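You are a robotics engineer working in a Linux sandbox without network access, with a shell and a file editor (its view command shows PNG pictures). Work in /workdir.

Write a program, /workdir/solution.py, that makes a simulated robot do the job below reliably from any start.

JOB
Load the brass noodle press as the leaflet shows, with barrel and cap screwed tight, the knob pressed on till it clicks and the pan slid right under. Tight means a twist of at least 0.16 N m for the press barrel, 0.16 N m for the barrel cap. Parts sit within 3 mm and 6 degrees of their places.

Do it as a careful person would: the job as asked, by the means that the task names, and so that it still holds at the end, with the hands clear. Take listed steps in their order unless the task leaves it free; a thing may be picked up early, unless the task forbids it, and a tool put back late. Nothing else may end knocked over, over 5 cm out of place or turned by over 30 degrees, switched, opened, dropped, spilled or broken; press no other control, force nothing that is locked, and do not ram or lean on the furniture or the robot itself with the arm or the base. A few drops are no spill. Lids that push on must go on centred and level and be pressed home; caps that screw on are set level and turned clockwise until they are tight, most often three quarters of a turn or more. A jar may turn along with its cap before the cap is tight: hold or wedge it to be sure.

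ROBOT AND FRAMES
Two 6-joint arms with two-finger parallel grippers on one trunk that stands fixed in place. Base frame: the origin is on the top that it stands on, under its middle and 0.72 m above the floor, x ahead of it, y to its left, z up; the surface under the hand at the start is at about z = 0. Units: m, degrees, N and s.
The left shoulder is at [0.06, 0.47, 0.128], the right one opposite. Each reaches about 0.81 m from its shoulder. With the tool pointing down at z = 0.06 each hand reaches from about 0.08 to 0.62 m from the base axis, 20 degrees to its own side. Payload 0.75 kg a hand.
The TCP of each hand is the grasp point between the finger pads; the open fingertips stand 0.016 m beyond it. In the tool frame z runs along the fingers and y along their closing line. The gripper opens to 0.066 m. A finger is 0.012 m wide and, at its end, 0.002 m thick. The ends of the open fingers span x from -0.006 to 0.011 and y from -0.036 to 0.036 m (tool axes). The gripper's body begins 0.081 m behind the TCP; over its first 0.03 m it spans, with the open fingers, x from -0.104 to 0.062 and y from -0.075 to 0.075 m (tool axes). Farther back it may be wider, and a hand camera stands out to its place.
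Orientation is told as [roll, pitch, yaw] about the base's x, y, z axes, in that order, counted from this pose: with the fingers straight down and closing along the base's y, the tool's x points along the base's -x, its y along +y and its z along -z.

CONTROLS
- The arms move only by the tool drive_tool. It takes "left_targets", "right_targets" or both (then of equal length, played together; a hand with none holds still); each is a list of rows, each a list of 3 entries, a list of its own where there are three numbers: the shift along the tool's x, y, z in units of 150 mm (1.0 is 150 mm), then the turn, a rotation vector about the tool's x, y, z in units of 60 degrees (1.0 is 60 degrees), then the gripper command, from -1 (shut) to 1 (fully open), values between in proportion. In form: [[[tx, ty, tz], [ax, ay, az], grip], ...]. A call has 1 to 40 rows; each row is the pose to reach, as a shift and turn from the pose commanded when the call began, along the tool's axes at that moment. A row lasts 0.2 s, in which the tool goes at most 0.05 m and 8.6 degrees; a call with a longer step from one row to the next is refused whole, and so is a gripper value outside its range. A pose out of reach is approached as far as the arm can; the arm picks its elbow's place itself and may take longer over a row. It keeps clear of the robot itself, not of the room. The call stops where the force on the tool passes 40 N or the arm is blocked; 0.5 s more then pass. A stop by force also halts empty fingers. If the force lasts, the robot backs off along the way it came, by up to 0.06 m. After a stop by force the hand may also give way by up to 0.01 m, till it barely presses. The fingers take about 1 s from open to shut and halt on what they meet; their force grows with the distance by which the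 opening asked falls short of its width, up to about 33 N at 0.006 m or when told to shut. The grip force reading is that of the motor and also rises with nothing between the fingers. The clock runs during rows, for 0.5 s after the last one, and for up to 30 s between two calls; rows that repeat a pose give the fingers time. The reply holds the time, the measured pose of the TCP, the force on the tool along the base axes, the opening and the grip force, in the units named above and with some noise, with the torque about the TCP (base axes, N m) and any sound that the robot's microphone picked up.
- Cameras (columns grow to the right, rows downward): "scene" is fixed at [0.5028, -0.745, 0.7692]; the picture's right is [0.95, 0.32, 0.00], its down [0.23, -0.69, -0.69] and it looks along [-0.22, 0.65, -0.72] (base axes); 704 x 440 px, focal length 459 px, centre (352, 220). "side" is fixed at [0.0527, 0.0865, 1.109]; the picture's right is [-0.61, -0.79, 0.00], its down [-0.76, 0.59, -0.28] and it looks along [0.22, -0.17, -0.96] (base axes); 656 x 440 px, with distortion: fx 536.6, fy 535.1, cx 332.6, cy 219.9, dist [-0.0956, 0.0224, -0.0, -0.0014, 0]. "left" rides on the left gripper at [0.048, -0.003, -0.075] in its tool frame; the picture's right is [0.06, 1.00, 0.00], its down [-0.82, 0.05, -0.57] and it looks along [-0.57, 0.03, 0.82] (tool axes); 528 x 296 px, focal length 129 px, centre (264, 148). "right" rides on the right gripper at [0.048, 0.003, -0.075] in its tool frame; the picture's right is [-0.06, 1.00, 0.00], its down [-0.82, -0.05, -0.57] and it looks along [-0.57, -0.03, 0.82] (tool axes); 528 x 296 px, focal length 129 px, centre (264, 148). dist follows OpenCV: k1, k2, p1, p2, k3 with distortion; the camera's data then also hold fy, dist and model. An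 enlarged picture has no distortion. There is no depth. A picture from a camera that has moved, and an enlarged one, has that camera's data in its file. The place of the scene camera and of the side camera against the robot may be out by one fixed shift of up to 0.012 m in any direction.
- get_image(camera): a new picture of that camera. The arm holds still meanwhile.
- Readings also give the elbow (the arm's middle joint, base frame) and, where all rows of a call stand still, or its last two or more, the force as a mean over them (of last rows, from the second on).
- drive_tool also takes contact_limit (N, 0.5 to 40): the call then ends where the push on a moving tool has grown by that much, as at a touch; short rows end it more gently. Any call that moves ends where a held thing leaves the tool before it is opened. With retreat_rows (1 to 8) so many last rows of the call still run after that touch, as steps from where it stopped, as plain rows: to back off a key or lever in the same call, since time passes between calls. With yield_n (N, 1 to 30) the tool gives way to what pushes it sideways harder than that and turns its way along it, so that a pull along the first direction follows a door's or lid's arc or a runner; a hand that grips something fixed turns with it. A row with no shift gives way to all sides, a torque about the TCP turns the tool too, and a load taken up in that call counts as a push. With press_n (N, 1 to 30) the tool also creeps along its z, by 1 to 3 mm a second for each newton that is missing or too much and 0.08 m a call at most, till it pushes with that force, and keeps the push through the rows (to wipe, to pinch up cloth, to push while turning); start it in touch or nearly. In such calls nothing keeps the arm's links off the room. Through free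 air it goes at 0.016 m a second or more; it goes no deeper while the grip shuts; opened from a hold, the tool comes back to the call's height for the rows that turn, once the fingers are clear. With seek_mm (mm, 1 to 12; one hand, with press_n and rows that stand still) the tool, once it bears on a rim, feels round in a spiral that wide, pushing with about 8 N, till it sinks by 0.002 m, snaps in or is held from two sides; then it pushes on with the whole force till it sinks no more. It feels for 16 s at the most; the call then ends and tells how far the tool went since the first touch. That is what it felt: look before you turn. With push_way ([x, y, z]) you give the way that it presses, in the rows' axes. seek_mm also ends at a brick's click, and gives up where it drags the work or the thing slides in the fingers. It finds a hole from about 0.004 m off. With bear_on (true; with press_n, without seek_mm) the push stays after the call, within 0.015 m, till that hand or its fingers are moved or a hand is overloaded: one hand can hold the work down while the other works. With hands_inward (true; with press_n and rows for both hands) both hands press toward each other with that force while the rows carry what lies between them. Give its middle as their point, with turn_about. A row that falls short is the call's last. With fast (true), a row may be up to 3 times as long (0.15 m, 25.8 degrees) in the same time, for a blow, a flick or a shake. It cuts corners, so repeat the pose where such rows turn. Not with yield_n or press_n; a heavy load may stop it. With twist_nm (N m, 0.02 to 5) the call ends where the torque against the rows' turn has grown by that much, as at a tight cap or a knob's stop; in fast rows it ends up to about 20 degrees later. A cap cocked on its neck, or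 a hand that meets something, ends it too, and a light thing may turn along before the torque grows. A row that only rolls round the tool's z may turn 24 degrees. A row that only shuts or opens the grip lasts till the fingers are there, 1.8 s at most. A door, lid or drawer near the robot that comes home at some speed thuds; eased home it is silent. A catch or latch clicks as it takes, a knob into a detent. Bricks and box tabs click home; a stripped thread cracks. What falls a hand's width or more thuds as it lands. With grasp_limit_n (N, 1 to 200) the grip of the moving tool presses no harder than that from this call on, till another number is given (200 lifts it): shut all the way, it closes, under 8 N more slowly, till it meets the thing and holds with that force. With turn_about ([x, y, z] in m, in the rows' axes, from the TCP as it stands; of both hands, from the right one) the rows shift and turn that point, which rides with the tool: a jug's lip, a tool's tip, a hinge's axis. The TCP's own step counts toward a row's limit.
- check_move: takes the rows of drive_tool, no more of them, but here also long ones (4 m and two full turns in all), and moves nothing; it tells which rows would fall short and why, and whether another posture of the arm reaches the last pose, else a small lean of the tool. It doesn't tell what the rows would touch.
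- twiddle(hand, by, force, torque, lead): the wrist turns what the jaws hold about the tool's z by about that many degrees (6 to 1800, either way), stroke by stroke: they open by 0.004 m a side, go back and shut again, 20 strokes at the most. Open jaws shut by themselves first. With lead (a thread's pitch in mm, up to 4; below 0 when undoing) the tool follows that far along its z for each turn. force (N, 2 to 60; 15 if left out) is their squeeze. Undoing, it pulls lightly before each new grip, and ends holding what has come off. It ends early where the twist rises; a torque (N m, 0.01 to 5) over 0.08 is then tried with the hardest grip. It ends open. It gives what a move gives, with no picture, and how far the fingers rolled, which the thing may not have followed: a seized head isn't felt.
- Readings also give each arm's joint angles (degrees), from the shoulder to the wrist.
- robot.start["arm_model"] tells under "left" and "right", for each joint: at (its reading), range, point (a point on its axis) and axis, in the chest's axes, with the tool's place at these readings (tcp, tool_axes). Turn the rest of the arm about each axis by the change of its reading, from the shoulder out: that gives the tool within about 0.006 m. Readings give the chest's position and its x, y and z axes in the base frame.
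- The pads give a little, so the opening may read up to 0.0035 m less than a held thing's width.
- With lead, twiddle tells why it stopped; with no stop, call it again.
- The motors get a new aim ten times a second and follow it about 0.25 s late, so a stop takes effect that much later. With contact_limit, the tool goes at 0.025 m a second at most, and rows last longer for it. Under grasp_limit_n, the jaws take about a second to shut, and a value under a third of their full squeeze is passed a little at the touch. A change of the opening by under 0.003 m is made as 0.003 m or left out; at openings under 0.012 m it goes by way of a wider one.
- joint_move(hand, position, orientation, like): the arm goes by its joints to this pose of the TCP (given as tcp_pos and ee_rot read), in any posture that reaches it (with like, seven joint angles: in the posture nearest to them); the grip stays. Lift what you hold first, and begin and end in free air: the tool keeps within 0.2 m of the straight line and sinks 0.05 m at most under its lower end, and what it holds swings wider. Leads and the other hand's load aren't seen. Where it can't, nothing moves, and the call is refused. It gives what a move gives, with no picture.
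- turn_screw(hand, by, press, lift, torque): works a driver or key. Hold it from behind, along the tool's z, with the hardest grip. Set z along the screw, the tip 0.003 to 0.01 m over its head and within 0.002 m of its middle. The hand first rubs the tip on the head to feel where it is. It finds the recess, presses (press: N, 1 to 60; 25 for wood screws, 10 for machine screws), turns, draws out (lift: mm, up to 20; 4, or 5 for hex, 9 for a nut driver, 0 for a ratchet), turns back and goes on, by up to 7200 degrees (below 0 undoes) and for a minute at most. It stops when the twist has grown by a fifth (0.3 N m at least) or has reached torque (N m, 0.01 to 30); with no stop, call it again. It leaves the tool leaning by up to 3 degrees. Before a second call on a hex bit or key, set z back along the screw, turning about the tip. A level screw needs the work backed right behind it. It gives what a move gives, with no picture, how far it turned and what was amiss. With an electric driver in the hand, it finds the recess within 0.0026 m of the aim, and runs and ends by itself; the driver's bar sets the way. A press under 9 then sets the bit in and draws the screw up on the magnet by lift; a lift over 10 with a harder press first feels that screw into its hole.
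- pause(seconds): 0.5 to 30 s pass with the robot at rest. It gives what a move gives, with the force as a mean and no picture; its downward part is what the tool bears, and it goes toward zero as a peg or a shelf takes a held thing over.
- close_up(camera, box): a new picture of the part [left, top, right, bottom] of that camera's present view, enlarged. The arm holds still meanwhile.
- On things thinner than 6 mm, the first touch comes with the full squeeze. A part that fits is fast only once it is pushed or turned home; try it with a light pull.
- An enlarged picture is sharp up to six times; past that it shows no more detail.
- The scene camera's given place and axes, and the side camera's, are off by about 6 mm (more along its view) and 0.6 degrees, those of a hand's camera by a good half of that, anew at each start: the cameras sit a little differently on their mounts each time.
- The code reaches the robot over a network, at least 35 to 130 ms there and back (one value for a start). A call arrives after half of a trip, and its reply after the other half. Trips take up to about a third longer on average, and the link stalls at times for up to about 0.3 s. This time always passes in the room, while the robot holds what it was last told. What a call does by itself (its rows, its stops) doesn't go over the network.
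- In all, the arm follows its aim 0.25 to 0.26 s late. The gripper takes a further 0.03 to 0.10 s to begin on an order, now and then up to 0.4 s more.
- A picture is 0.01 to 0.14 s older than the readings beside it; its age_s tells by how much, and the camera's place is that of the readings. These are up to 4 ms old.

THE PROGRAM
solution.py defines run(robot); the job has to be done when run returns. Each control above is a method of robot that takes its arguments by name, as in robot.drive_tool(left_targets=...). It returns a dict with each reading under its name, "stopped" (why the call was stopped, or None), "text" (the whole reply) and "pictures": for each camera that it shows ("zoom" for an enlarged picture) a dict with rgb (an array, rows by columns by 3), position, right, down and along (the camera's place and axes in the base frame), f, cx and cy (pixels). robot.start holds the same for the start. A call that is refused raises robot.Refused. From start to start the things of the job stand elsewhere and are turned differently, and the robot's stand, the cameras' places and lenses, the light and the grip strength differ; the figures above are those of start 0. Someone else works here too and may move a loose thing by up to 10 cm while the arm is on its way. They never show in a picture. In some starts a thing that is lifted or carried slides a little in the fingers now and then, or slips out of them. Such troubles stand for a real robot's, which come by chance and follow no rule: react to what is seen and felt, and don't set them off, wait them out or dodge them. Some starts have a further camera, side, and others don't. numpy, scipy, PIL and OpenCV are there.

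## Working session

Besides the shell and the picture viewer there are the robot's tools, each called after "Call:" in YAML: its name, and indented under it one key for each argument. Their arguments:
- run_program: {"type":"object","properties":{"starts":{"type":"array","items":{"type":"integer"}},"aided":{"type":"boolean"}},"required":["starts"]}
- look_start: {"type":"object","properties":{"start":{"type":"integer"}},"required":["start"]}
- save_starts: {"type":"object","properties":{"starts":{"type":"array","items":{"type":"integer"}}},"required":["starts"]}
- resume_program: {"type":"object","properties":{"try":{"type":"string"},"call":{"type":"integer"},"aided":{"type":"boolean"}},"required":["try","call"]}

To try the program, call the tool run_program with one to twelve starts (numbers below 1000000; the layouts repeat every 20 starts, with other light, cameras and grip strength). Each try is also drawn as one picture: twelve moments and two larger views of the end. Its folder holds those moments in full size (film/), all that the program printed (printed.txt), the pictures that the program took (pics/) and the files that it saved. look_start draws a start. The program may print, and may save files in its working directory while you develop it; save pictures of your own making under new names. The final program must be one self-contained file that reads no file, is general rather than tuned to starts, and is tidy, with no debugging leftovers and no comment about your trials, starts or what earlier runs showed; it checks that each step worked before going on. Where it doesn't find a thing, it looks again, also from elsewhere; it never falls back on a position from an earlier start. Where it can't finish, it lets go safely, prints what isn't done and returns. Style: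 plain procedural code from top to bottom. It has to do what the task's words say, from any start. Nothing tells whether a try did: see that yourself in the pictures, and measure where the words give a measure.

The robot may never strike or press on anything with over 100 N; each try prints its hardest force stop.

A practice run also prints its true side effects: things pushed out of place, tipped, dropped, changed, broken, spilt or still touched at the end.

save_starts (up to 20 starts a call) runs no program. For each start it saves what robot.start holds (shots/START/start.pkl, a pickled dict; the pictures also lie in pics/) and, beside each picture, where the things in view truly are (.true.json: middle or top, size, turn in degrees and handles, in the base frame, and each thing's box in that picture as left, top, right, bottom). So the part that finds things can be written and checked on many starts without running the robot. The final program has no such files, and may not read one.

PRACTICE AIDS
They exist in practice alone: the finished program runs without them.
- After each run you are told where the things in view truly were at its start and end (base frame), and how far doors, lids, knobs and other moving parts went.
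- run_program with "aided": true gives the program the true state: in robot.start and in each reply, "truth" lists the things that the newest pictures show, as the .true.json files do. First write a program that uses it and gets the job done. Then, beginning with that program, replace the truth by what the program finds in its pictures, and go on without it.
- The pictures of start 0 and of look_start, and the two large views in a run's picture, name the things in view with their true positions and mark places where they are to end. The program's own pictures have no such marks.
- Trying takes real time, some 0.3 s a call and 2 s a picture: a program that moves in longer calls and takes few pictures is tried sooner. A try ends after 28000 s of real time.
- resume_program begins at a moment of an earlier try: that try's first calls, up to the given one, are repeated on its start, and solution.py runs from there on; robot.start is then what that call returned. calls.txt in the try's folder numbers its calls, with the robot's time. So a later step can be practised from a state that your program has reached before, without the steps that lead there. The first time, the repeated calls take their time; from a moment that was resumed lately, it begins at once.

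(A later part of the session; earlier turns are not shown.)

```bash
cd /workdir && cat src/1_geom.py src/2_shapes.py src/3_vision.py
```

```text
"""Loads the brass noodle press in the leaflet's order: die cup, dough, barrel,
piston, cap, knob, pan.

Everything is found by fitting the outlines of small 3D models to the pictures.
The stand is fixed to the table, so its outline also tells where each hand
truly is. Poses are 4 x 4 matrices in the base frame; lengths are in metres
(model shapes in millimetres) and angles in radians.
"""
from functools import lru_cache

import cv2
import numpy as np
from scipy.optimize import least_squares
from scipy.spatial.transform import Rotation

MM = 0.001
DEG = np.pi / 180
X, Y, Z = range(3)


# ---------------------------------------------------------------- poses

def norm(v):
    return np.linalg.norm(v, axis=-1)


def unit(v):
    return v / np.maximum(norm(v), 1e-12)[..., None]


def ramp(value, zero, one):
    return np.clip((value - zero) / (one - zero), 0, 1)


def shift(x, y, z):
    x, y, z = np.broadcast_arrays(x, y, z)
    pose = np.tile(np.eye(4), x.shape + (1, 1))
    pose[..., :3, 3] = np.stack([x, y, z], -1)
    return pose


def turn(axis, angle):
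    i, j = (axis + 1) % 3, (axis + 2) % 3
    pose = np.tile(np.eye(4), np.shape(angle) + (1, 1))
    pose[..., i, i] = pose[..., j, j] = np.cos(angle)
    pose[..., j, i] = np.sin(angle)
    pose[..., i, j] = -np.sin(angle)
    return pose


def from_vector(vector):
    """The pose made of a shift and a rotation vector."""
    pose = shift(*vector[:3])
    pose[:3, :3] = Rotation.from_rotvec(vector[3:]).as_matrix()
    return pose


def to_vector(pose):
    return np.r_[pose[:3, 3], Rotation.from_matrix(pose[:3, :3]).as_rotvec()]


def inv(pose):
    return np.linalg.inv(pose)


def apply(pose, points):
    points = np.asarray(points, float)
    if pose.ndim == 2:
        return points @ pose[:3, :3].T + pose[:3, 3]
    return points @ np.swapaxes(pose[..., :3, :3], -1, -2) + pose[..., None, :3, 3]


def lean_of(pose):
    """The angle between a pose's z axis and the vertical."""
    return np.arccos(np.clip(pose[..., 2, 2], -1, 1))


def heading_of(pose):
    return np.arctan2(pose[..., 1, 0], pose[..., 0, 0])


def levelled(pose):
    """The pose stood upright by the shortest turn about its origin."""
    axis = np.cross(pose[:3, Z], [0, 0, 1.0])
    out = from_vector(np.r_[0, 0, 0, unit(axis) * lean_of(pose)]) @ pose
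    out[:3, 3] = pose[:3, 3]
    return out


def raised(pose, height):
    return shift(0, 0, height) @ pose


DOWN = turn(Y, np.pi)


def hand_pose(x, y, z, heading=0.0, tilt=0.0):
    """Fingers down, then swung by tilt toward the heading."""
    return shift(x, y, z) @ turn(Z, heading) @ turn(Y, -tilt) @ DOWN


# ---------------------------------------------------------------- models

WOOD, BRASS, GREEN, RED, WHITE, SHADED, STEEL, BLACK, ROBOT = range(9)


def loft(rings, paint):
    """A skin of four-sided faces over rings of points, from the bottom up. Each band may have its own paint."""
    points = np.array(rings, float) * MM
    ahead = np.roll(points, -1, 1)
    faces = np.stack([points[:-1], ahead[:-1], ahead[1:], points[1:]], 2).reshape(-1, 4, 3)
    index = np.arange(len(faces)).reshape(len(points) - 1, -1)
    first = 0 if np.allclose(points[0], points[-1]) else 1
    edges = np.concatenate([np.stack([points[first:-1], ahead[first:-1]], 2).reshape(-1, 2, 3),
                            faces[:, [0, 3]]])
    sides = np.concatenate([np.stack([np.roll(index, 1, 0)[first:], index[first:]], 2).reshape(-1, 2),
                            np.stack([index, np.roll(index, 1, 1)], 2).reshape(-1, 2)])
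    normals = unit(np.cross(faces[:, 2] - faces[:, 0], faces[:, 3] - faces[:, 1]))
    sharp = np.sum(normals[sides[:, 0]] * normals[sides[:, 1]], 1) < 0.75
    return dict(faces=faces, normals=normals, paint=(0 * index + np.reshape(paint, (-1, 1))).ravel(),
                edges=edges, sides=sides, sharp=sharp)


def lathe(profile, paint, facets=40):
    """A round body from (radius, height) pairs."""
    angle = np.arange(facets) * 2 * np.pi / facets
    circle = np.c_[np.cos(angle), np.sin(angle)] * (1 + (np.pi / facets) ** 2 / 3)
    return loft([np.c_[r * circle, np.full(facets, z)] for r, z in profile], paint)


def oblong(xs, ys, z, radius=0.0, inset=0.0):
    """A ring of points round a rectangle whose corners have the given radius."""
    steps = np.linspace(0, np.pi / 2, 4) if radius else np.array([np.pi / 4])
    corners = [(xs[1] - radius, ys[1] - radius), (xs[0] + radius, ys[1] - radius),
               (xs[0] + radius, ys[0] + radius), (xs[1] - radius, ys[0] + radius)]
    return np.array([(x + (radius - inset) * np.cos(a), y + (radius - inset) * np.sin(a), z)
                     for k, (x, y) in enumerate(corners) for a in steps + k * np.pi / 2])


def solid(rings, paint):
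    """A loft with both ends closed."""
    ends = [np.tile(np.mean(ring, 0), (len(ring), 1)) for ring in (rings[0], rings[-1])]
    return loft([ends[0], *rings, ends[1]], paint)


def block(xs, ys, zs, paint, radius=0.0):
    """A box, its edges rounded by the given radius."""
    bevel = np.array([(0, 0.99), (0.29, 0.29), (1, 0)] if radius else [(0, 0)]) * radius
    levels = [(zs[0] + rise, inset) for rise, inset in bevel]
    levels += [(zs[1] - rise, inset) for rise, inset in bevel[::-1]]
    return solid([oblong(xs, ys, z, radius, inset) for z, inset in levels], paint)


def join(*bodies):
    first = np.cumsum([0] + [len(body["faces"]) for body in bodies])
    whole = {key: np.concatenate([body[key] for body in bodies]) for key in bodies[0]}
    whole["sides"] = np.concatenate([body["sides"] + n for body, n in zip(bodies, first)])
    return whole


def moved(body, pose):
    return dict(body, faces=apply(pose, body["faces"]), edges=apply(pose, body["edges"]),
                normals=body["normals"] @ pose[:3, :3].T)


# Sections of a finger in the tool frame: z, x from, x to, thickness.
FINGER = np.array([(-70, -20, 29, 26), (-46, -14, 29, 24), (-38, -12, 22, 22),
                   (-25, -8.7, 16, 18.8), (15.3, -2.1, 7.5, 1.9)])


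def fingers(opening, sections=FINGER, paint=ROBOT):
    gap = opening / MM / 2
    return join(*[solid([oblong((x0, x1), sorted((side * gap, side * (gap + thick))), z)
                         for z, x0, x1, thick in sections], paint) for side in (1, -1)])


# Each thing's origin is in the middle of its foot. The pan goes into the stand along +x.
SHAPES = {
    "stand": join(
        block((-42, 42), (-70, 70), (74, 90), WOOD),
        block((-85, 62), (-78, 78), (0, 14), WOOD, 2),
        block((-40, 40), (46, 63.6), (12, 76), WOOD, 2),
        block((-40, 40), (-63.6, -46), (12, 76), WOOD, 2),
        block((46.5, 58.5), (-46, 46), (12, 34), WOOD, 2),
        lathe([(20.1, 90), (23.5, 90), (23.5, 96.5), (23, 97), (20.6, 97), (20.1, 96.5), (20.1, 90)], BRASS)),
    "die cup": lathe([(0, 0), (18.4, 0), (19, 0.6), (19, 16.3), (18.3, 17), (17.3, 17),
                      (17.3, 2), (0, 2)], BRASS),
    "dough": lathe([(0, 0), (12.6, 0), (15, 2.4), (15, 42.4), (12.6, 44.8), (0, 44.8)], GREEN),
    "barrel": lathe([(24.7, 0), (27.4, 0), (28.1, 0.7), (28.1, 13.7), (27.4, 14.4), (22.9, 14.4),
                     (22.9, 79), (21.9, 80), (21, 80), (20.5, 8), (24.7, 8), (24.7, 0)], BRASS),
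    "piston": join(lathe([(0, 0), (18.5, 0), (18.9, 0.4), (18.9, 10.7), (0, 10.7)], [SHADED] * 3 + [WHITE]),
                   lathe([(0, 9), (4.9, 9), (4.9, 86.5), (3.4, 88), (0, 88)], STEEL, 20)),
    "cap": lathe([(5.6, 11.5), (24, 11.5), (24, 0), (27.8, 0), (27.8, 14.4), (25.8, 16.4),
                  (5.6, 16.4), (5.6, 11.5)], BRASS),
    "knob": lathe([(0, 0), (14, 0), (14, 14.8), (19, 14.8), (21, 16.8), (21, 25.8), (19.5, 28.3),
                   (13, 30.6), (0, 31.2)], RED),
    "pan": join(solid([oblong((-50, 50), (-43, 43), z, 9, inset)
                       for z, inset in [(0, 1), (1, 0), (40, 0), (40, 1.6), (2, 1.6)]], STEEL),
                block((-98.5, -50), (-6, 6), (18.5, 37.5), BLACK)),
    "leaflet": block((0, 3), (-210, 210), (0, 305), WHITE),
    "saucer": lathe([(0, 0), (40, 0), (42, 5), (41, 6), (0, 6)], WHITE),
    "colander": lathe([(0, 0), (55, 0), (50, 18), (76, 40), (98, 75), (112, 122), (118, 125), (110, 125),
                       (96, 75), (74, 42), (48, 20), (0, 20)], STEEL, 28),
}

# The leans (degrees) at which a thing can rest on the table, the likeliest first.
LEANS = {"die cup": (0, 180, 90), "dough": (0, 90), "barrel": (94.6, 0, 180), "piston": (0, 100.5),
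         "cap": (0, 180), "knob": (0, 180, 70), "pan": (0,), "leaflet": (30,), "saucer": (0,), "colander": (0,)}


def middle_of(name):
    points = SHAPES[name]["faces"].reshape(-1, 3)
    return np.array([0, 0, points[:, Z].max() / 2])


def at_rest(name, place, lean, heading=0.0, floor=0.0):
    """The pose of a thing resting on a level floor with its middle over a place."""
    pose = shift(*place[:2], 0) @ turn(Z, heading) @ turn(Y, lean * DEG) @ shift(*-middle_of(name))
    return raised(pose, floor - apply(pose, SHAPES[name]["faces"])[..., Z].min())


# ---------------------------------------------------------------- pictures

def told_pose(picture):
    """The camera's pose as the picture tells it: x right, y down, z along."""
    pose = shift(*picture["position"])
    left, _, right = np.linalg.svd(np.c_[picture["right"], picture["down"], picture["along"]])
    pose[:3, :3] = left @ right
    return pose


def view_of(picture, pose, cast_of_camera, covers=()):
    """A picture made ready for fitting. Covers are (body, pose) pairs in front of the scene."""
    rgb = cv2.GaussianBlur(picture["rgb"].astype(np.float32), (0, 0), 0.7) * cast_of_camera
    return dict(pose=pose, f=picture["f"], centre=np.array([picture["cx"], picture["cy"]]),
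                size=np.array(rgb.shape[1::-1]), rgb=rgb, covers=list(covers), maps={})


def pixels(view, points):
    """Pixels of points given in the camera's frame."""
    return view["centre"] + view["f"] * points[..., :2] / np.maximum(points[..., 2:], 1e-3)


def project(view, points):
    return pixels(view, apply(inv(view["pose"]), points))


def rays(view, spots):
    return np.concatenate([(spots - view["centre"]) / view["f"], np.ones(spots.shape[:-1] + (1,))], -1)


def at_height(view, spot, height):
    """Where the ray through a pixel comes down to the given height."""
    eye, way = view["pose"][:3, 3], view["pose"][:3, :3] @ rays(view, np.asarray(spot, float))
    return eye + way * (height - eye[Z]) / min(way[Z], -1e-3)


def sample(image, spots):
    spots = (spots - 0.5).astype(np.float32)
    return cv2.remap(image, spots[..., 0], spots[..., 1], cv2.INTER_LINEAR, borderMode=cv2.BORDER_REPLICATE)


def colour_cast(picture):
    """Gains that give the table top its usual beige in this camera."""
    view = view_of(picture, told_pose(picture), np.float32(1))
    grid = np.stack(np.meshgrid(np.linspace(0.05, 0.4, 36), np.linspace(-0.4, 0.4, 81), [0.0]), -1)
    spots = project(view, grid.reshape(-1, 3))
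    colours = sample(view["rgb"], spots[np.all((spots > 0) & (spots < view["size"]), 1)][None])[0]
    colours = colours[colours[:, 1] >= np.percentile(colours[:, 1], 60)]
    ratios = np.median(colours / colours[:, 1:2], 0)
    return np.clip(np.array([1.055, 1, 0.825]) / ratios, 0.85, 1.18).astype(np.float32)


def paint_map(view, paint):
    """For each pixel, from 0 to 1, how much it looks like the given paint."""
    if not view["maps"]:
        logs = np.log(view["rgb"] + 20)
        red, yellow, light = logs[..., 0] - logs[..., 1], logs[..., 1] - logs[..., 2], logs[..., 1]
        table = (ramp(abs(red - 0.05), 0.12, 0.06) * ramp(abs(yellow - 0.2), 0.25, 0.12)
                 * ramp(light, 4.2, 4.7)).astype(np.float32) + 1e-4

        def around(image):
            small = [cv2.GaussianBlur(cv2.resize(layer, None, fx=0.125, fy=0.125, interpolation=cv2.INTER_AREA),
                                      (0, 0), 5) for layer in (image * table, table)]
            return cv2.resize(small[0] / small[1], tuple(map(int, view["size"])))

        warmth = cv2.GaussianBlur(red + yellow, (0, 0), 0.8)
        paler, lighter = around(warmth) - warmth, light - around(light)
        maps = {
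            WOOD: ramp(red, 0.15, 0.26) * ramp(red, 0.85, 0.72) * ramp(yellow - 2.8 * red, 0.15, -0.1),
            BRASS: ramp(yellow + 0.5 * np.clip(lighter, -0.5, 0.2), 0.3, 0.6) * ramp(red, 0.09, 0.17)
            * ramp(yellow - 2.4 * red, -0.1, 0.2),
            GREEN: ramp(red, -0.12, -0.28) * ramp(yellow, 0.2, 0.4),
            RED: ramp(red - 0.3 * yellow, 0.4, 0.65),
            WHITE: ramp(paler + 0.15 * np.clip(lighter, -0.3, 0.2), 0.02, 0.08) * ramp(lighter, -0.6, -0.25),
            STEEL: np.maximum(ramp(paler, 0.02, 0.08), ramp(lighter, -0.15, -0.6)),
            BLACK: ramp(lighter, -0.55, -0.95) * ramp(abs(red - 0.04), 0.22, 0.14),
        }
        maps[SHADED] = 1 - maps[WHITE]
        view["maps"] = {key: value.astype(np.float32) for key, value in maps.items()}
    return view["maps"][paint]


# ---------------------------------------------------------------- outlines

def cast(body, ways):
    """Depth and face (or -1) that rays from the origin meet first."""
    height = np.sum(body["normals"] * body["faces"][:, 0], 1)
    front = np.flatnonzero(height < 0)
    walls = np.cross(body["faces"][front], np.roll(body["faces"][front], -1, 1)).astype(np.float32)
    inside = np.ones((len(ways), len(front)), bool)
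    for k in range(4):
        inside &= ways.astype(np.float32) @ walls[:, k].T <= 1e-12
    ray, face = np.nonzero(inside)
    face = front[face]
    depths = height[face] / np.minimum(np.sum(ways[ray] * body["normals"][face], 1), -1e-9)
    order = np.argsort(-depths)
    depth, met = np.full(len(ways), np.inf), np.full(len(ways), -1)
    depth[ray[order]], met[ray[order]] = depths[order], face[order]
    return depth, met


def outline(view, body, pose, others=()):
    """Points along the body's visible edges, with their outward normals in the picture."""
    into = inv(view["pose"])
    seen = moved(body, into @ pose)
    facing = np.sum(seen["normals"] * seen["faces"][:, 0], 1) < 0
    first, second = facing[seen["sides"]].T
    use = ((first != second) | (first & second & seen["sharp"])) & (seen["edges"][..., Z].min(1) > 0.012)
    edges, faces = seen["edges"][use], np.where(first, *seen["sides"].T)[use]
    ends = pixels(view, edges)
    lengths = np.minimum(norm(ends[:, 1] - ends[:, 0]), 900)
    step = np.clip(lengths.sum() / 400, 2, 6)
    along = np.arange(step / 2, lengths.sum() - 1e-6, step)
    k = np.searchsorted(np.cumsum(lengths), along)
    points = edges[k, 1] - (edges[k, 1] - edges[k, 0]) * ((np.cumsum(lengths)[k] - along) / lengths[k])[:, None]
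    spots = pixels(view, points)
    normals = unit(ends[k, 1] - ends[k, 0]) @ np.array([[0, 1], [-1, 0]])
    inward = pixels(view, points + 1e-4 * unit(seen["faces"][faces[k]].mean(1) - points)) - spots
    normals *= np.where(np.sum(inward * normals, 1) > 0, -1, 1)[:, None]
    within = np.all((spots > 3) & (spots < view["size"] - 3), 1)
    points, spots, normals = points[within], spots[within], normals[within]
    scene = join(seen, *[moved(other, into @ place) for other, place in [*others, *view["covers"]]])
    depth, met = cast(scene, rays(view, np.concatenate([spots + side * normals for side in (0.05, -1.5, 2.5)])))
    depth, met = depth.reshape(3, -1), met.reshape(3, -1)
    paint = np.where(met < 0, -1, scene["paint"][met])
    clear = ((depth[0] > points[:, Z] - 0.0007) & (depth[2] > points[:, Z] - 0.004)
             & (met[1] >= 0) & (met[1] < len(facing)))
    return dict(points=apply(inv(into @ pose), points[clear]), spots=spots[clear], normals=normals[clear],
                inner=paint[1][clear], border=(paint[1] != paint[2])[clear], share=clear.sum() / max(len(k), 1))


def find_edges(view, line, reach):
    """For each outline point, the offset (pixels) and strength of the likeliest edge near it."""
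    step = 0.5 if reach < 12 else 1.0
    side = int(3 / step)
    offsets = step * np.arange(-int(reach / step) - side - 1, int(reach / step) + side + 2)
    spots = line["spots"][:, None] + line["normals"][:, None] * offsets[:, None]
    across = line["normals"][:, None] @ np.array([[0, 1], [-1, 0]])
    colour = sum(sample(view["rgb"], spots + k * across) for k in (-1.3, 0, 1.3)) / 3
    slope = norm(np.gradient(colour, step, axis=1)) / np.sqrt(colour.mean(2) + 20)
    likeness = np.zeros(slope.shape)
    for paint in np.unique(line["inner"]):
        likeness[line["inner"] == paint] = sample(paint_map(view, paint), spots[line["inner"] == paint])
    total = np.cumsum(likeness, 1)
    i = np.arange(side + 1, len(offsets) - side - 1)
    drop = (total[:, i - 1] - total[:, i - 1 - side] - total[:, i + side] + total[:, i]) / side
    faint = np.isin(line["inner"], (WHITE, SHADED, STEEL))[:, None]
    worth = np.where(line["border"][:, None], np.clip(1.5 * drop, 0.3 * faint, 1), 0.4 if reach < 5 else 0)
    strength = worth * np.minimum(np.sqrt(slope[:, i]), 2) * ramp(slope[:, i], 0.1, 0.4)
    strength *= (slope[:, i] >= slope[:, i - 1]) & (slope[:, i] > slope[:, i + 1])
    best = np.argmax(strength * np.exp(-0.5 * (offsets[i] / reach) ** 2), 1)
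    row, k = np.arange(len(best)), i[best]
    before, peak, after = slope[row, k - 1], slope[row, k], slope[row, k + 1]
    between = np.clip(0.5 * (before - after) / np.minimum(before - 2 * peak + after, -1e-6), -1, 1)
    return offsets[k] + step * between, np.minimum(strength[row, best], 1)


def fit(views, body, pose, spread, reach, others=(), pivot=None):
    """Moves a body from the given pose until its outline lies on the pictures' edges.

    Spread is how far the pose may be off (three shifts and three turns, in the frame
    of the pivot) and reach how far from its edges the outline may begin. The result's
    score is the share of the outline that found an edge.
    """
    middle = apply(pose, body["faces"].mean((0, 1)))
    pivot = shift(*middle) if pivot is None else pivot
    frame, axes = shift(*pivot[:3, 3]), np.kron(np.eye(2), pivot[:3, :3])
    prior, change = axes @ np.diag(np.asarray(spread, float) ** -2) @ axes.T, np.zeros(6)
    scales = [view["f"] / norm(middle - view["pose"][:3, 3]) for view in views]
    stages = int(max(np.log(reach * max(scales) / 2.5), 0) / np.log(1.5)) + 3
    place, known, agree = pose, prior, np.zeros(0)
    for stage in range(stages):
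        marks = []
        for view, scale in zip(views, scales):
            line = outline(view, body, place, others)
            if len(line["spots"]) >= 8:
                width = float(np.clip(reach * scale / 1.5 ** max(stage - 1, 0), 2.5, 60))
                marks.append((view, line, width, *find_edges(view, line, width)))
        if not marks:
            return dict(pose=pose, score=0.0, share=0.0, count=0, known=prior)
        for _ in range(3):
            known, pull, agree = prior.copy(), -prior @ change, []
            for view, line, width, offset, strength in marks:
                points = apply(place, line["points"])
                near = apply(inv(view["pose"]), points)
                miss = offset + np.sum((line["spots"] - pixels(view, near)) * line["normals"], 1)
                way = np.c_[line["normals"], -np.sum(line["normals"] * near[:, :2], 1) / near[:, Z]]
                way = way * view["f"] / near[:, 2:] @ view["pose"][:3, :3].T
                slopes = np.c_[way, np.cross(points - frame[:3, 3] - change[:3], way)]
                weight = strength / (1 + (miss / (0.3 * width)) ** 2) / (0.6 * width) ** 2
                known += slopes.T @ (slopes * weight[:, None])
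                pull += slopes.T @ (weight * miss)
                agree.append((ramp(abs(miss), 2.0, 0.8) * ramp(strength, 0.05, 0.3))[line["border"]])
            change += np.linalg.solve(known, pull)
            place = frame @ from_vector(change) @ inv(frame) @ pose
    agree = np.concatenate(agree)
    return dict(pose=place, score=agree.sum() / (len(agree) + 5), count=len(agree), known=known,
                share=max(line["share"] for _, line, *_ in marks))


def silhouette(view, body, pose, paint=None):
    """A mask of the pixels that the body, or its faces of one paint, would cover."""
    mask = np.zeros(view["size"][::-1], np.uint8)
    faces = apply(inv(view["pose"]) @ pose, body["faces"].reshape(-1, 3)).reshape(-1, 4, 3)
    use = (faces[..., Z].min(1) > 0.005) & (paint is None or body["paint"] == paint)
    for corners in np.clip(pixels(view, faces[use]) - 0.5, -4000, 4000):
        cv2.fillConvexPoly(mask, np.round(corners * 8).astype(np.int32), 1, shift=3)
    return mask


def open_part(view, others):
    """A mask of the pixels that neither the covers nor the other bodies take up."""
    taken = np.zeros(view["size"][::-1], np.uint8)
    for body, pose in [*view["covers"], *others]:
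        taken |= silhouette(view, body, pose)
    return 1 - cv2.dilate(taken, np.ones((3, 3), np.uint8))


def paint_match(view, body, pose, reach, usable):
    """Compares the body's silhouette with the picture's paints, for each shift within reach.

    Returns the matches (1 at best), the pixel to which each takes the body's
    middle, and the share of the silhouette that is in plain view.
    """
    centre, size = apply(pose, body["faces"].mean((0, 1))), norm(np.ptp(body["faces"], axis=(0, 1)))
    depth = max(apply(inv(view["pose"]), centre)[Z], 0.02)
    spot, zoom = project(view, centre), min(44 * depth / (size * view["f"]), 2)
    margin = int(np.clip(reach * view["f"] * zoom / depth, 1, 50))
    patch = dict(view, f=view["f"] * zoom, centre=(view["centre"] - spot) * zoom + 50, size=np.array([100, 100]))
    grid = np.stack(np.meshgrid(*[np.arange(-margin, 100 + margin) - 49.5] * 2), -1) / zoom + spot
    seen = sample(usable, grid) * np.all((grid > 0) & (grid < view["size"]), -1)
    if not seen.any():
        return np.zeros((1, 1)), spot[None, None], 0.0
    paints = np.setdiff1d(body["paint"], SHADED)
    shapes = [silhouette(patch, body, pose, paint) for paint in paints]
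    maps = [sample(paint_map(view, paint), grid) for paint in paints]
    whole = silhouette(patch, body, pose)
    halo = cv2.dilate(whole, np.ones((7, 7), np.uint8)) - whole
    pairs = [*zip(maps, shapes), (1 - np.max(maps, 0), halo)]
    matches = sum(cv2.matchTemplate(np.float32(seen * (2 * image - 1)), np.float32(shape), cv2.TM_CCORR)
                  for image, shape in pairs) / (sum(shape.sum() for _, shape in pairs) + 1)
    share = np.sum(seen[margin:-margin, margin:-margin] * whole) / (whole.sum() + 1)
    return matches, grid[50:-49, 50:-49] - 0.5 / zoom, share


def slide(view, body, pose, reach, usable):
    """Shifts a body over the table to its best match with the picture's paints."""
    for step in (reach, reach / 3):
        matches, spots, _ = paint_match(view, body, pose, step, usable)
        best, centre = np.unravel_index(np.argmax(matches), matches.shape), apply(pose, body["faces"].mean((0, 1)))
        if matches[best] > 0:
            pose = shift(*(at_height(view, spots[best], centre[Z]) - centre)) @ pose
    return pose, float(matches[best])


def patches(view, paint, usable, height):
    """Place and width of each patch of a paint, were it at the given height."""
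    mask = cv2.morphologyEx(np.uint8(paint_map(view, paint) * usable > 0.5), cv2.MORPH_OPEN, np.ones((3, 3), np.uint8))
    _, _, stats, centres = cv2.connectedComponentsWithStats(mask)
    found = []
    for area, centre in zip(stats[1:, cv2.CC_STAT_AREA], centres[1:] + 0.5):
        place = at_height(view, centre, height)
        if -0.06 < place[X] < 0.75 and abs(place[Y]) < 0.65:
            depth = apply(inv(view["pose"]), place)[Z]
            found.append((place, np.sqrt(area / norm(rays(view, centre))) * depth / view["f"]))
    return found
```

```bash
cd /workdir && cat src/4_arm.py src/5_room.py
```

```text
# ---------------------------------------------------------------- arms

SIDE = {"left": 1, "right": -1}
UPPER_ARM, FOREARM, HAND_LENGTH, ELBOW_KINK = 0.30594, 0.3, 0.1998, np.arctan2(0.06, 0.3)
LOWEST = np.array([-150, -90, 17, -150, 14, -170]) * DEG
HIGHEST = np.array([150, 62, 160, 150, 122, 170]) * DEG
FRICTION = np.array([0.16, 0.8, 0.5, 0.12, 0.24, 0.13]) * DEG
STIFFNESS = np.array([43, 265, 227, 10, 37, 10.4])
OPEN = 0.066
PAD = np.array([0.0027, 0, 0.009])


class Setback(Exception):
    """A step did not go as planned."""


def links(arm, joints):
    """The frames of forearm (at the elbow) and tool."""
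    swing, shoulder, elbow, twist, bend, roll = np.moveaxis(joints, -1, 0)
    forearm = (shift(*arm["shoulder"]) @ turn(Z, swing) @ turn(Y, shoulder + ELBOW_KINK)
               @ shift(0, 0, UPPER_ARM) @ turn(Y, elbow - ELBOW_KINK))
    return forearm, (forearm @ shift(0, 0, FOREARM) @ turn(Z, twist) @ turn(Y, bend)
                     @ turn(Z, roll) @ shift(0, 0, HAND_LENGTH))


def tool_at(arm, joints):
    return links(arm, joints)[1]


def joints_for(arm, tool):
    """The joint angles that give a tool pose; beyond reach, those of the stretched arm."""
    wrist = tool[..., :3, 3] - tool[..., :3, Z] * HAND_LENGTH - arm["shoulder"]
    swing = np.arctan2(wrist[..., Y], wrist[..., X])
    elbow = np.arccos(np.clip((norm(wrist) ** 2 - UPPER_ARM ** 2 - FOREARM ** 2) / (2 * UPPER_ARM * FOREARM), -1, 1))
    shoulder = (np.arctan2(norm(wrist[..., :2]), wrist[..., Z])
                - np.arctan2(FOREARM * np.sin(elbow), UPPER_ARM + FOREARM * np.cos(elbow)))
    rest = turn(Y, -shoulder - elbow) @ turn(Z, -swing) @ tool
    return np.stack([swing, shoulder - ELBOW_KINK, elbow + ELBOW_KINK, np.arctan2(rest[..., 1, 2], rest[..., 0, 2]),
                     lean_of(rest), np.arctan2(rest[..., 2, 1], -rest[..., 2, 0])], -1)


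def slack(arm, joints):
    """How far the joints stay from the ends of their useful ranges; below 0 is out of reach."""
    read = joints - arm["offsets"]
    margin = np.minimum(read - LOWEST, HIGHEST - read)
    margin[..., 2] = np.minimum(margin[..., 2], joints[..., 2] - LOWEST[2])
    return margin.min(-1)


def read_pose(reply, hand):
    angles = Rotation.from_euler("xyz", reply[hand + "_ee_rot"], degrees=True)
    return from_vector(np.r_[reply[hand + "_tcp_pos"], angles.as_rotvec()]) @ DOWN


def new_arm(robot, hand):
    start = robot.start
    shoulder = np.add(start["arm_model"][hand]["point"][1], start["chest position"])
    picture = start["pictures"][hand]
    arm = dict(robot=robot, hand=hand, shoulder=shoulder, offsets=np.zeros(6), mount=np.eye(4),
               camera=inv(read_pose(start, hand)) @ told_pose(picture), cast=colour_cast(picture),
               sightings=[], tips=None, way=np.zeros(6), drift=np.zeros(6), asked=OPEN, held=None, gripped=0.0,
               command=None)
    take_readings(arm, start)
    return arm


def take_readings(arm, reply):
    arm["read"] = joints_for(arm, read_pose(reply, arm["hand"]))
    arm["opening"], arm["force"] = reply[arm["hand"] + "_grip_width"], np.array(reply[arm["hand"] + "_ft_force"])


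def true_joints(arm):
    return arm["read"] + arm["offsets"]


def true_tool(arm):
    return tool_at(arm, true_joints(arm))


def lead(arm, joints, way):
    """How far the command must lie beyond the joints, against gravity and friction."""
    forearm = -0.46 * DEG * np.sin(joints[1] + joints[2])
    sag = np.array([0, forearm - 1.25 * DEG * np.sin(joints[1] + ELBOW_KINK), forearm, 0, 0, 0])
    return sag + arm["drift"] + FRICTION * way


def guess_command(arm):
    """After a call that set the command by itself, takes it to be what holds the arm here."""
    arm["way"] = np.zeros(6)
    arm["command"] = arm["read"] + lead(arm, arm["read"], arm["way"])


def reset_command(arm):
    """In free air, gives the arm a known command at the place where it is."""
    arm["drift"] = np.zeros(6)
    guess_command(arm)
    pose = tool_at(arm, arm["command"])
    angles = Rotation.from_matrix((pose @ DOWN)[:3, :3]).as_euler("xyz", degrees=True)
    take_readings(arm, arm["robot"].joint_move(hand=arm["hand"], position=pose[:3, 3].tolist(),
                                               orientation=angles.tolist()))


def has_lost(arm):
    return arm["held"] is not None and arm["opening"] < 0.6 * arm["gripped"]


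def drive(arm, commands, **options):
    """Plays commanded joint angles, one row each, and returns the last reply."""
    for first in range(0, len(commands), 40):
        rows, part = [], commands[first:first + 40]
        for pose in inv(tool_at(arm, arm["command"])) @ tool_at(arm, np.array(part)):
            vector = to_vector(pose)
            rows.append([(vector[:3] / 0.15).tolist(), (vector[3:] / (60 * DEG)).tolist(),
                         float(2 * arm["asked"] / OPEN - 1)])
        reply = arm["robot"].drive_tool(**{arm["hand"] + "_targets": rows}, **options)
        take_readings(arm, reply)
        arm["command"] = part[-1]
        # To keep clear of itself the robot cuts commands short; the joints then lag with no force to show for it.
        lag = abs(arm["command"] - arm["read"] - lead(arm, arm["read"], 0))[1:3].max()
        if reply["stopped"] or (norm(arm["force"]) < 9 and (lag > 2 * DEG or "out of reach" in reply["text"])):
            guess_command(arm)
        if reply["stopped"]:
            break
    if has_lost(arm):
        raise Setback(f"the {arm['held'][0]} slipped out of the fingers")
    return reply


def steps_between(arm, first, last, stride):
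    """Joint angles from first (left out) to last, with the tool moving by stride at most."""
    count = 1
    while True:
        path = first + np.linspace(0, 1, count + 1)[:, None] * (last - first)
        poses = tool_at(arm, path)
        moves = np.array([to_vector(step) for step in inv(poses[:-1]) @ poses[1:]])
        excess = max(norm(moves[:, :3]).max() / stride, norm(moves[:, 3:]).max() / (7.5 * DEG))
        if excess <= 1:
            return list(path[1:])
        count = max(count + 1, int(count * excess))


def follow(arm, path, stride=0.04, free=True, **options):
    """Moves through true joint angles. In free air it also learns how the joints trail."""
    commands, before, begin = [arm["command"]], arm["read"], arm["read"]
    for joints in np.array(path) - arm["offsets"]:
        moving = abs(joints - before) > 0.02 * DEG
        arm["way"] = np.where(moving, np.sign(joints - before), 0.5 * arm["way"])
        command = joints + lead(arm, joints, arm["way"])
        taut = before + lead(arm, before, arm["way"])
        if norm(joints - before) > 3 * DEG and norm(taut - commands[-1]) > 0.7 * DEG:
            commands += steps_between(arm, commands[-1], taut, 0.04)
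        commands += steps_between(arm, commands[-1], command, stride if len(commands) > 1 else max(stride, 0.025))
        before = joints
    reply = drive(arm, commands[1:], **options)
    if reply["stopped"] and free:
        raise Setback(f"the {arm['hand']} arm was stopped: {reply['stopped']}")
    short = np.where(moving, joints - arm["read"], 0)
    if free and abs(short).max() > 2 * DEG and norm(arm["force"]) < 9:
        guess_command(arm)
        reply = follow(arm, [path[-1]], stride, False)
    elif free:
        arm["drift"] = np.clip(arm["drift"] + 0.4 * short, -0.8 * DEG, 0.8 * DEG)
    return reply


def straight(arm, goal, begin=None):
    """True joint angles along the straight line from the tool's pose to the goal."""
    begin = true_tool(arm) if begin is None else begin
    vector = to_vector(inv(begin) @ goal)
    count = int(max(norm(vector[:3]) / 0.015, norm(vector[3:]) / (5 * DEG))) + 1
    return joints_for(arm, np.array([begin @ from_vector(vector * (k + 1) / count) for k in range(count)]))


def go_straight(arm, goal, stride=0.025, **options):
    return follow(arm, straight(arm, goal), stride, **options)


def steer(arm, move, point):
    """Shifts the command for a point of the tool. The wrist, which sticks least, makes the level part."""
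    joints, tool = true_joints(arm), true_tool(arm)
    wrist = apply(tool, [0, 0, -HAND_LENGTH])
    lever = apply(tool, point) - wrist
    swing = np.array([-move[Y], move[X], 0]) / lever[Z]
    swung = shift(*wrist) @ from_vector(np.r_[0, 0, move[Z] - np.cross(swing, lever)[Z], swing]) @ shift(*-wrist) @ tool
    step, before = joints_for(arm, swung) - joints, arm["way"]
    arm["way"] = np.where((abs(step) > 0.1 * DEG) & [0, 1, 1, 0, 0, 0] & (move[Z] < 0), np.sign(step), before)
    return drive(arm, [arm["command"] + step + 0.6 * FRICTION * (arm["way"] - before)])


def creep(arm, goal, point, gate=0.0, step=0.002, give=0.006):
    """Lowers a point of the tool in short steps to where the goal has it. Returns the height left.

    The point is kept on the goal's vertical, the more strictly the nearer it comes to the
    gate's height over the goal. The descent ends where the tool, bearing on something, falls
    behind by about give.
    """
    target, behind, waits = apply(goal, point), 0.0, 0
    while True:
        off = apply(true_tool(arm), point) - target
        if off[Z] < 0.0007 or behind > give * np.interp(arm["force"][Z], (4, 7, 18), (3, 1, 0)):
            return off[Z]
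        astray = norm(off[:2]) > 0.0008 + 0.3 * abs(off[Z] - gate) and off[Z] > gate - 0.002 and waits < 4
        waits = waits + 1 if astray else 0
        down = 0.0 if astray else min(max(step, 0.3 * abs(off[Z] - gate)), 3 * step, max(off[Z], 0.0012))
        gain = 0.4 + 0.5 * ramp(norm(off[:2]), 0.0007, 0.002) if off[Z] > gate - 0.002 else 0.3
        if steer(arm, np.r_[-gain * off[:2], -down], point)["stopped"]:
            raise Setback(f"the {arm['hand']} hand ran into something")
        behind = max(behind + down - (off[Z] + target[Z] - apply(true_tool(arm), point)[Z]), -0.002)


def make_up(arm, goal):
    """Adds to the command most of what the joints fall short of a pose."""
    short = joints_for(arm, goal) - true_joints(arm)
    drive(arm, steps_between(arm, arm["command"], arm["command"] + 0.75 * short, 0.02))


def close_in(arm, goal):
    """Goes to a pose in free air, as exactly as the joints allow."""
    go_straight(arm, goal, 0.012)
    for _ in range(4):
        if norm(true_tool(arm)[:3, 3] - goal[:3, 3]) > 0.0015:
            make_up(arm, goal)


def push(arm, joints, force):
    """Sets the command so far beyond true joint angles that the pads, if held there, push with a force."""
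    pads = apply(tool_at(arm, joints + 1e-4 * np.eye(7, 6)), [PAD])[:, 0]
    command = joints - arm["offsets"] + lead(arm, joints, 0) + (pads[:6] - pads[6]) / 1e-4 @ force / STIFFNESS
    arm["way"] = np.zeros(6)
    return drive(arm, steps_between(arm, arm["command"], command, 0.02) + [command])


def relax(arm):
    """Takes back whatever the arm is pushing with."""
    push(arm, true_joints(arm), np.zeros(3))


def roll(arm, angle):
    """Turns the last joint alone. Returns the twist that it then bears."""
    count = int(abs(angle) / (20 * DEG)) + 1
    reply = drive(arm, [arm["command"] + np.eye(6)[5] * angle * (k + 1) / count for k in range(count)])
    if reply["stopped"]:
        raise Setback(f"the {arm['hand']} wrist was stopped: {reply['stopped']}")
    return 0.5 * (reply[arm["hand"] + "_moment"][Z] + STIFFNESS[5] * (arm["command"] - arm["read"])[5])


def set_grip(arm, opening, force=200):
    """Opens or shuts the fingers with the arm at rest."""
    arm["asked"] = float(np.clip(opening, 0, OPEN))
    return drive(arm, [arm["command"]] * 2, grasp_limit_n=force)


# ---------------------------------------------------------------- keeping clear

def rod(radius, low, high):
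    return (-radius, radius, -radius, radius, low, high, radius)


# Hulls are boxes (x from, to, y from, to, z from, to) with upright edges rounded by a radius.
HULLS = {
    "stand": [(-42, 42, -70, 70, 74, 90, 0), (-85, 62, -78, 78, 0, 14, 0), (-40, 40, 46, 64, 0, 90, 0),
              (-40, 40, -64, -46, 0, 90, 0), (-15, 15, -105, 105, 0, 9, 0), rod(23.5, 90, 97)],
    "die cup": [rod(19, 0, 17)],
    "dough": [rod(15, 0, 45)],
    "barrel": [rod(28, 0, 14.4), rod(23, 0, 80)],
    "piston": [rod(19, 0, 11), rod(5, 0, 88)],
    "cap": [rod(28, 0, 16.4)],
    "knob": [rod(14, 0, 15), rod(21, 15, 31)],
    "pan": [(-50, 50, -43, 43, 0, 40, 9), (-99, -50, -6, 6, 18, 38, 0)],
    "leaflet": [(0, 120, -210, 210, 0, 306, 0)],
    "saucer": [rod(43, 0, 6)],
    "colander": [rod(85, 0, 45), rod(105, 0, 80), rod(122, 80, 125), rod(150, 115, 127)],
    "pole": [rod(18, 0, 900)],
    "pole foot": [rod(50, 0, 43), (-36, 36, -36, 36, 0, 58, 4), rod(32, 0, 98)],
    "arm base": [rod(105, 0, 25), rod(70, 0, 170)],
    "forearm": [rod(45, -60, 340)],
    "hand": [(-9, 16, -40, 40, -25, 16, 0), (-20, 29, -48, 48, -81, -25, 0), (-31, 64, -76, 76, -120, -68, 20),
             (-115, 0, -28, 28, -155, -92, 0), rod(42, -240, -110)],
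}
POLE = shift(0, 0, 0.09) @ turn(Y, -16 * DEG)


def hand_balls(opening):
    """Balls (x, y, z, radius) that fill the gripper, in the tool frame."""
    balls = [(x, y, -90, 19) for x in (-12, 12) for y in range(-57, 58, 19)]
    balls += [(50, 0, -79, 14), (34, 0, -94, 12), (-38, 0, -128, 20), (-60, 0, -128, 20)]
    balls += [(x, y, z, 16) for x, z in [(-76, -136), (-87, -124), (-98, -112)] for y in (-11, 11)]
    balls += [(0, 0, z, 42) for z in (-130, -165, -200)]
    for z in np.linspace(14.3, -70, 13):
        low, high, thick = (np.interp(z, FINGER[:, 0], column) for column in FINGER.T[1:])
        balls += [(x, side * (opening / MM / 2 + y), z, 1) for x in np.linspace(low + 1, high - 1, 3)
                  for y in (1, thick - 1) for side in (1, -1)]
    return np.array(balls) * MM


def skin(name, spacing):
    """Points spread over a thing's edges."""
    edges = SHAPES[name]["edges"]
    points = (edges[:, 0] + np.linspace(0, 1, 25)[:, None, None] * (edges[:, 1] - edges[:, 0])).reshape(-1, 3)
    return points[np.unique(np.round(points / spacing), axis=0, return_index=True)[1]]


def distance_to(points, name, pose):
    """The distance of points from a thing's hull, below 0 inside it."""
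    local, nearest = apply(inv(pose), points) / MM, np.inf
    for *spans, radius in HULLS[name]:
        low, high = np.reshape(spans, (3, 2)).T
        beyond = abs(local - (low + high) / 2) - (high - low) / 2 + [radius, radius, 0]
        across = norm(np.maximum(beyond[..., :2], 0)) + np.minimum(beyond[..., :2].max(-1), 0) - radius
        both = np.stack([across, beyond[..., Z]], -1)
        nearest = np.minimum(nearest, norm(np.maximum(both, 0)) + np.minimum(both.max(-1), 0))
    return nearest * MM


def obstacles(world, skip=()):
    fixed = [("pole", POLE), ("pole foot", np.eye(4))]
    fixed += [("arm base", shift(*arm["shoulder"][:2], 0)) for arm in world["arms"].values()]
    return fixed + [(name, pose) for name, pose in world["things"].items() if name not in skip]


def other_arm(world, arm):
    return next(other for other in world["arms"].values() if other is not arm)


def clearance(world, arm, joints, balls, skip=()):
    """For each set of true joint angles, the least gap between arm and room."""
    forearm, tool = links(arm, np.atleast_2d(joints))
    points = np.concatenate([apply(tool, balls[:, :3]), apply(forearm, np.outer([0.1, 0.17, 0.24], [0, 0, 1]))], 1)
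    radii = np.r_[balls[:, 3], [0.04] * 3]
    gaps = points[..., Z] + 0.006 * (radii < 0.002)
    other = other_arm(world, arm)
    for name, pose in [*obstacles(world, skip), *zip(("forearm", "hand"), links(other, true_joints(other)))]:
        near = norm(points - pose[:3, 3]).min(1) < norm(np.abs(HULLS[name]).max(0)[:6].reshape(3, 2).max(1)) * MM + 0.1
        gaps[near] = np.minimum(gaps[near], distance_to(points[near], name, pose))
    return np.minimum((gaps - radii).min(1), 0.05)


def arm_balls(arm):
    """The balls of the hand, and points on what it holds as balls of no size."""
    points = apply(arm["held"][1], skin(arm["held"][0], 0.012)) if arm["held"] else np.zeros((0, 3))
    return np.concatenate([hand_balls(arm["opening"]), np.pad(points, [(0, 0), (0, 1)])])


def find_route(world, arm, ends, wide):
    """The shortest free route between two sets of true joint angles, over a cloud of waypoints; or None.

    Away from the ends it keeps a gap as wide as given to everything.
    """
    balls, random = arm_balls(arm), np.random.default_rng(int(wide / MM))
    gaps, spots = clearance(world, arm, ends, balls), tool_at(arm, ends)[:, :3, 3]

    def free(joints):
        away = norm(tool_at(arm, joints)[:, None, :3, 3] - spots)
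        return clearance(world, arm, joints, balls) > np.minimum((gaps - 0.002 + 4 * wide * away).min(1), wide)

    def passable(first, last):
        path = np.array(steps_between(arm, first, last, 0.012))
        return all(free(path[k::4]).all() for k in (2, 0, 1, 3) if k < len(path))

    @lru_cache(None)
    def linked(i, j):
        return i == j or passable(points[i], points[j])

    if passable(*ends):
        return ends[1:]
    shares = np.clip(random.uniform(-0.7, 1.7, (240, 1)) + np.eye(6)[5] * random.normal(0, 0.4, (240, 1)), 0, 1)
    sideways = 0.6 + 2 * norm(spots[1] - spots[0])
    offsets = random.normal((0, 0, 0.9), (sideways, sideways, 0.6), (240, 3)) * random.uniform(0.02, 0.16, (240, 1))
    points = joints_for(arm, shift(*offsets.T) @ tool_at(arm, ends[0] + shares * (ends[1] - ends[0])))
    points = np.concatenate([ends, points[(slack(arm, points) > 0) & free(points)]])
    lengths = norm((points[:, None] - points) * [1, 1, 1, 0.6, 0.6, 0.2]) + 0.05 * (1 - np.eye(len(points)))
    order = np.argsort(lengths[0, :, None] + lengths + lengths[1], axis=None)
    for i, j in zip(*np.unravel_index(order, lengths.shape)):
        if linked.cache_info().misses < 600 and linked(0, i) and linked(j, 1) and linked(i, j):
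            return points[[k for k in dict.fromkeys((i, j, 1)) if k != 0]]
    return None


def travel(world, arm, goal):
    """Moves the tool to a pose through free air."""
    ends = np.array([true_joints(arm), joints_for(arm, goal)])
    if slack(arm, ends[1]) < -2 * DEG:
        raise Setback(f"the {arm['hand']} arm cannot reach the place")
    for wide in (0.025, 0.018, 0.013, 0.009):
        route = find_route(world, arm, ends, wide)
        if route is not None:
            return follow(arm, route, 0.045 if arm["held"] is None else 0.035)
    raise Setback(f"the {arm['hand']} arm has no free way")


def parking(arm):
    return hand_pose(0.24, 0.48 * SIDE[arm["hand"]], 0.3)


def is_parked(arm):
    return norm(true_tool(arm)[:3, 3] - parking(arm)[:3, 3]) < 0.05


def park(world, arm):
    if not is_parked(arm):
        travel(world, arm, parking(arm))
```

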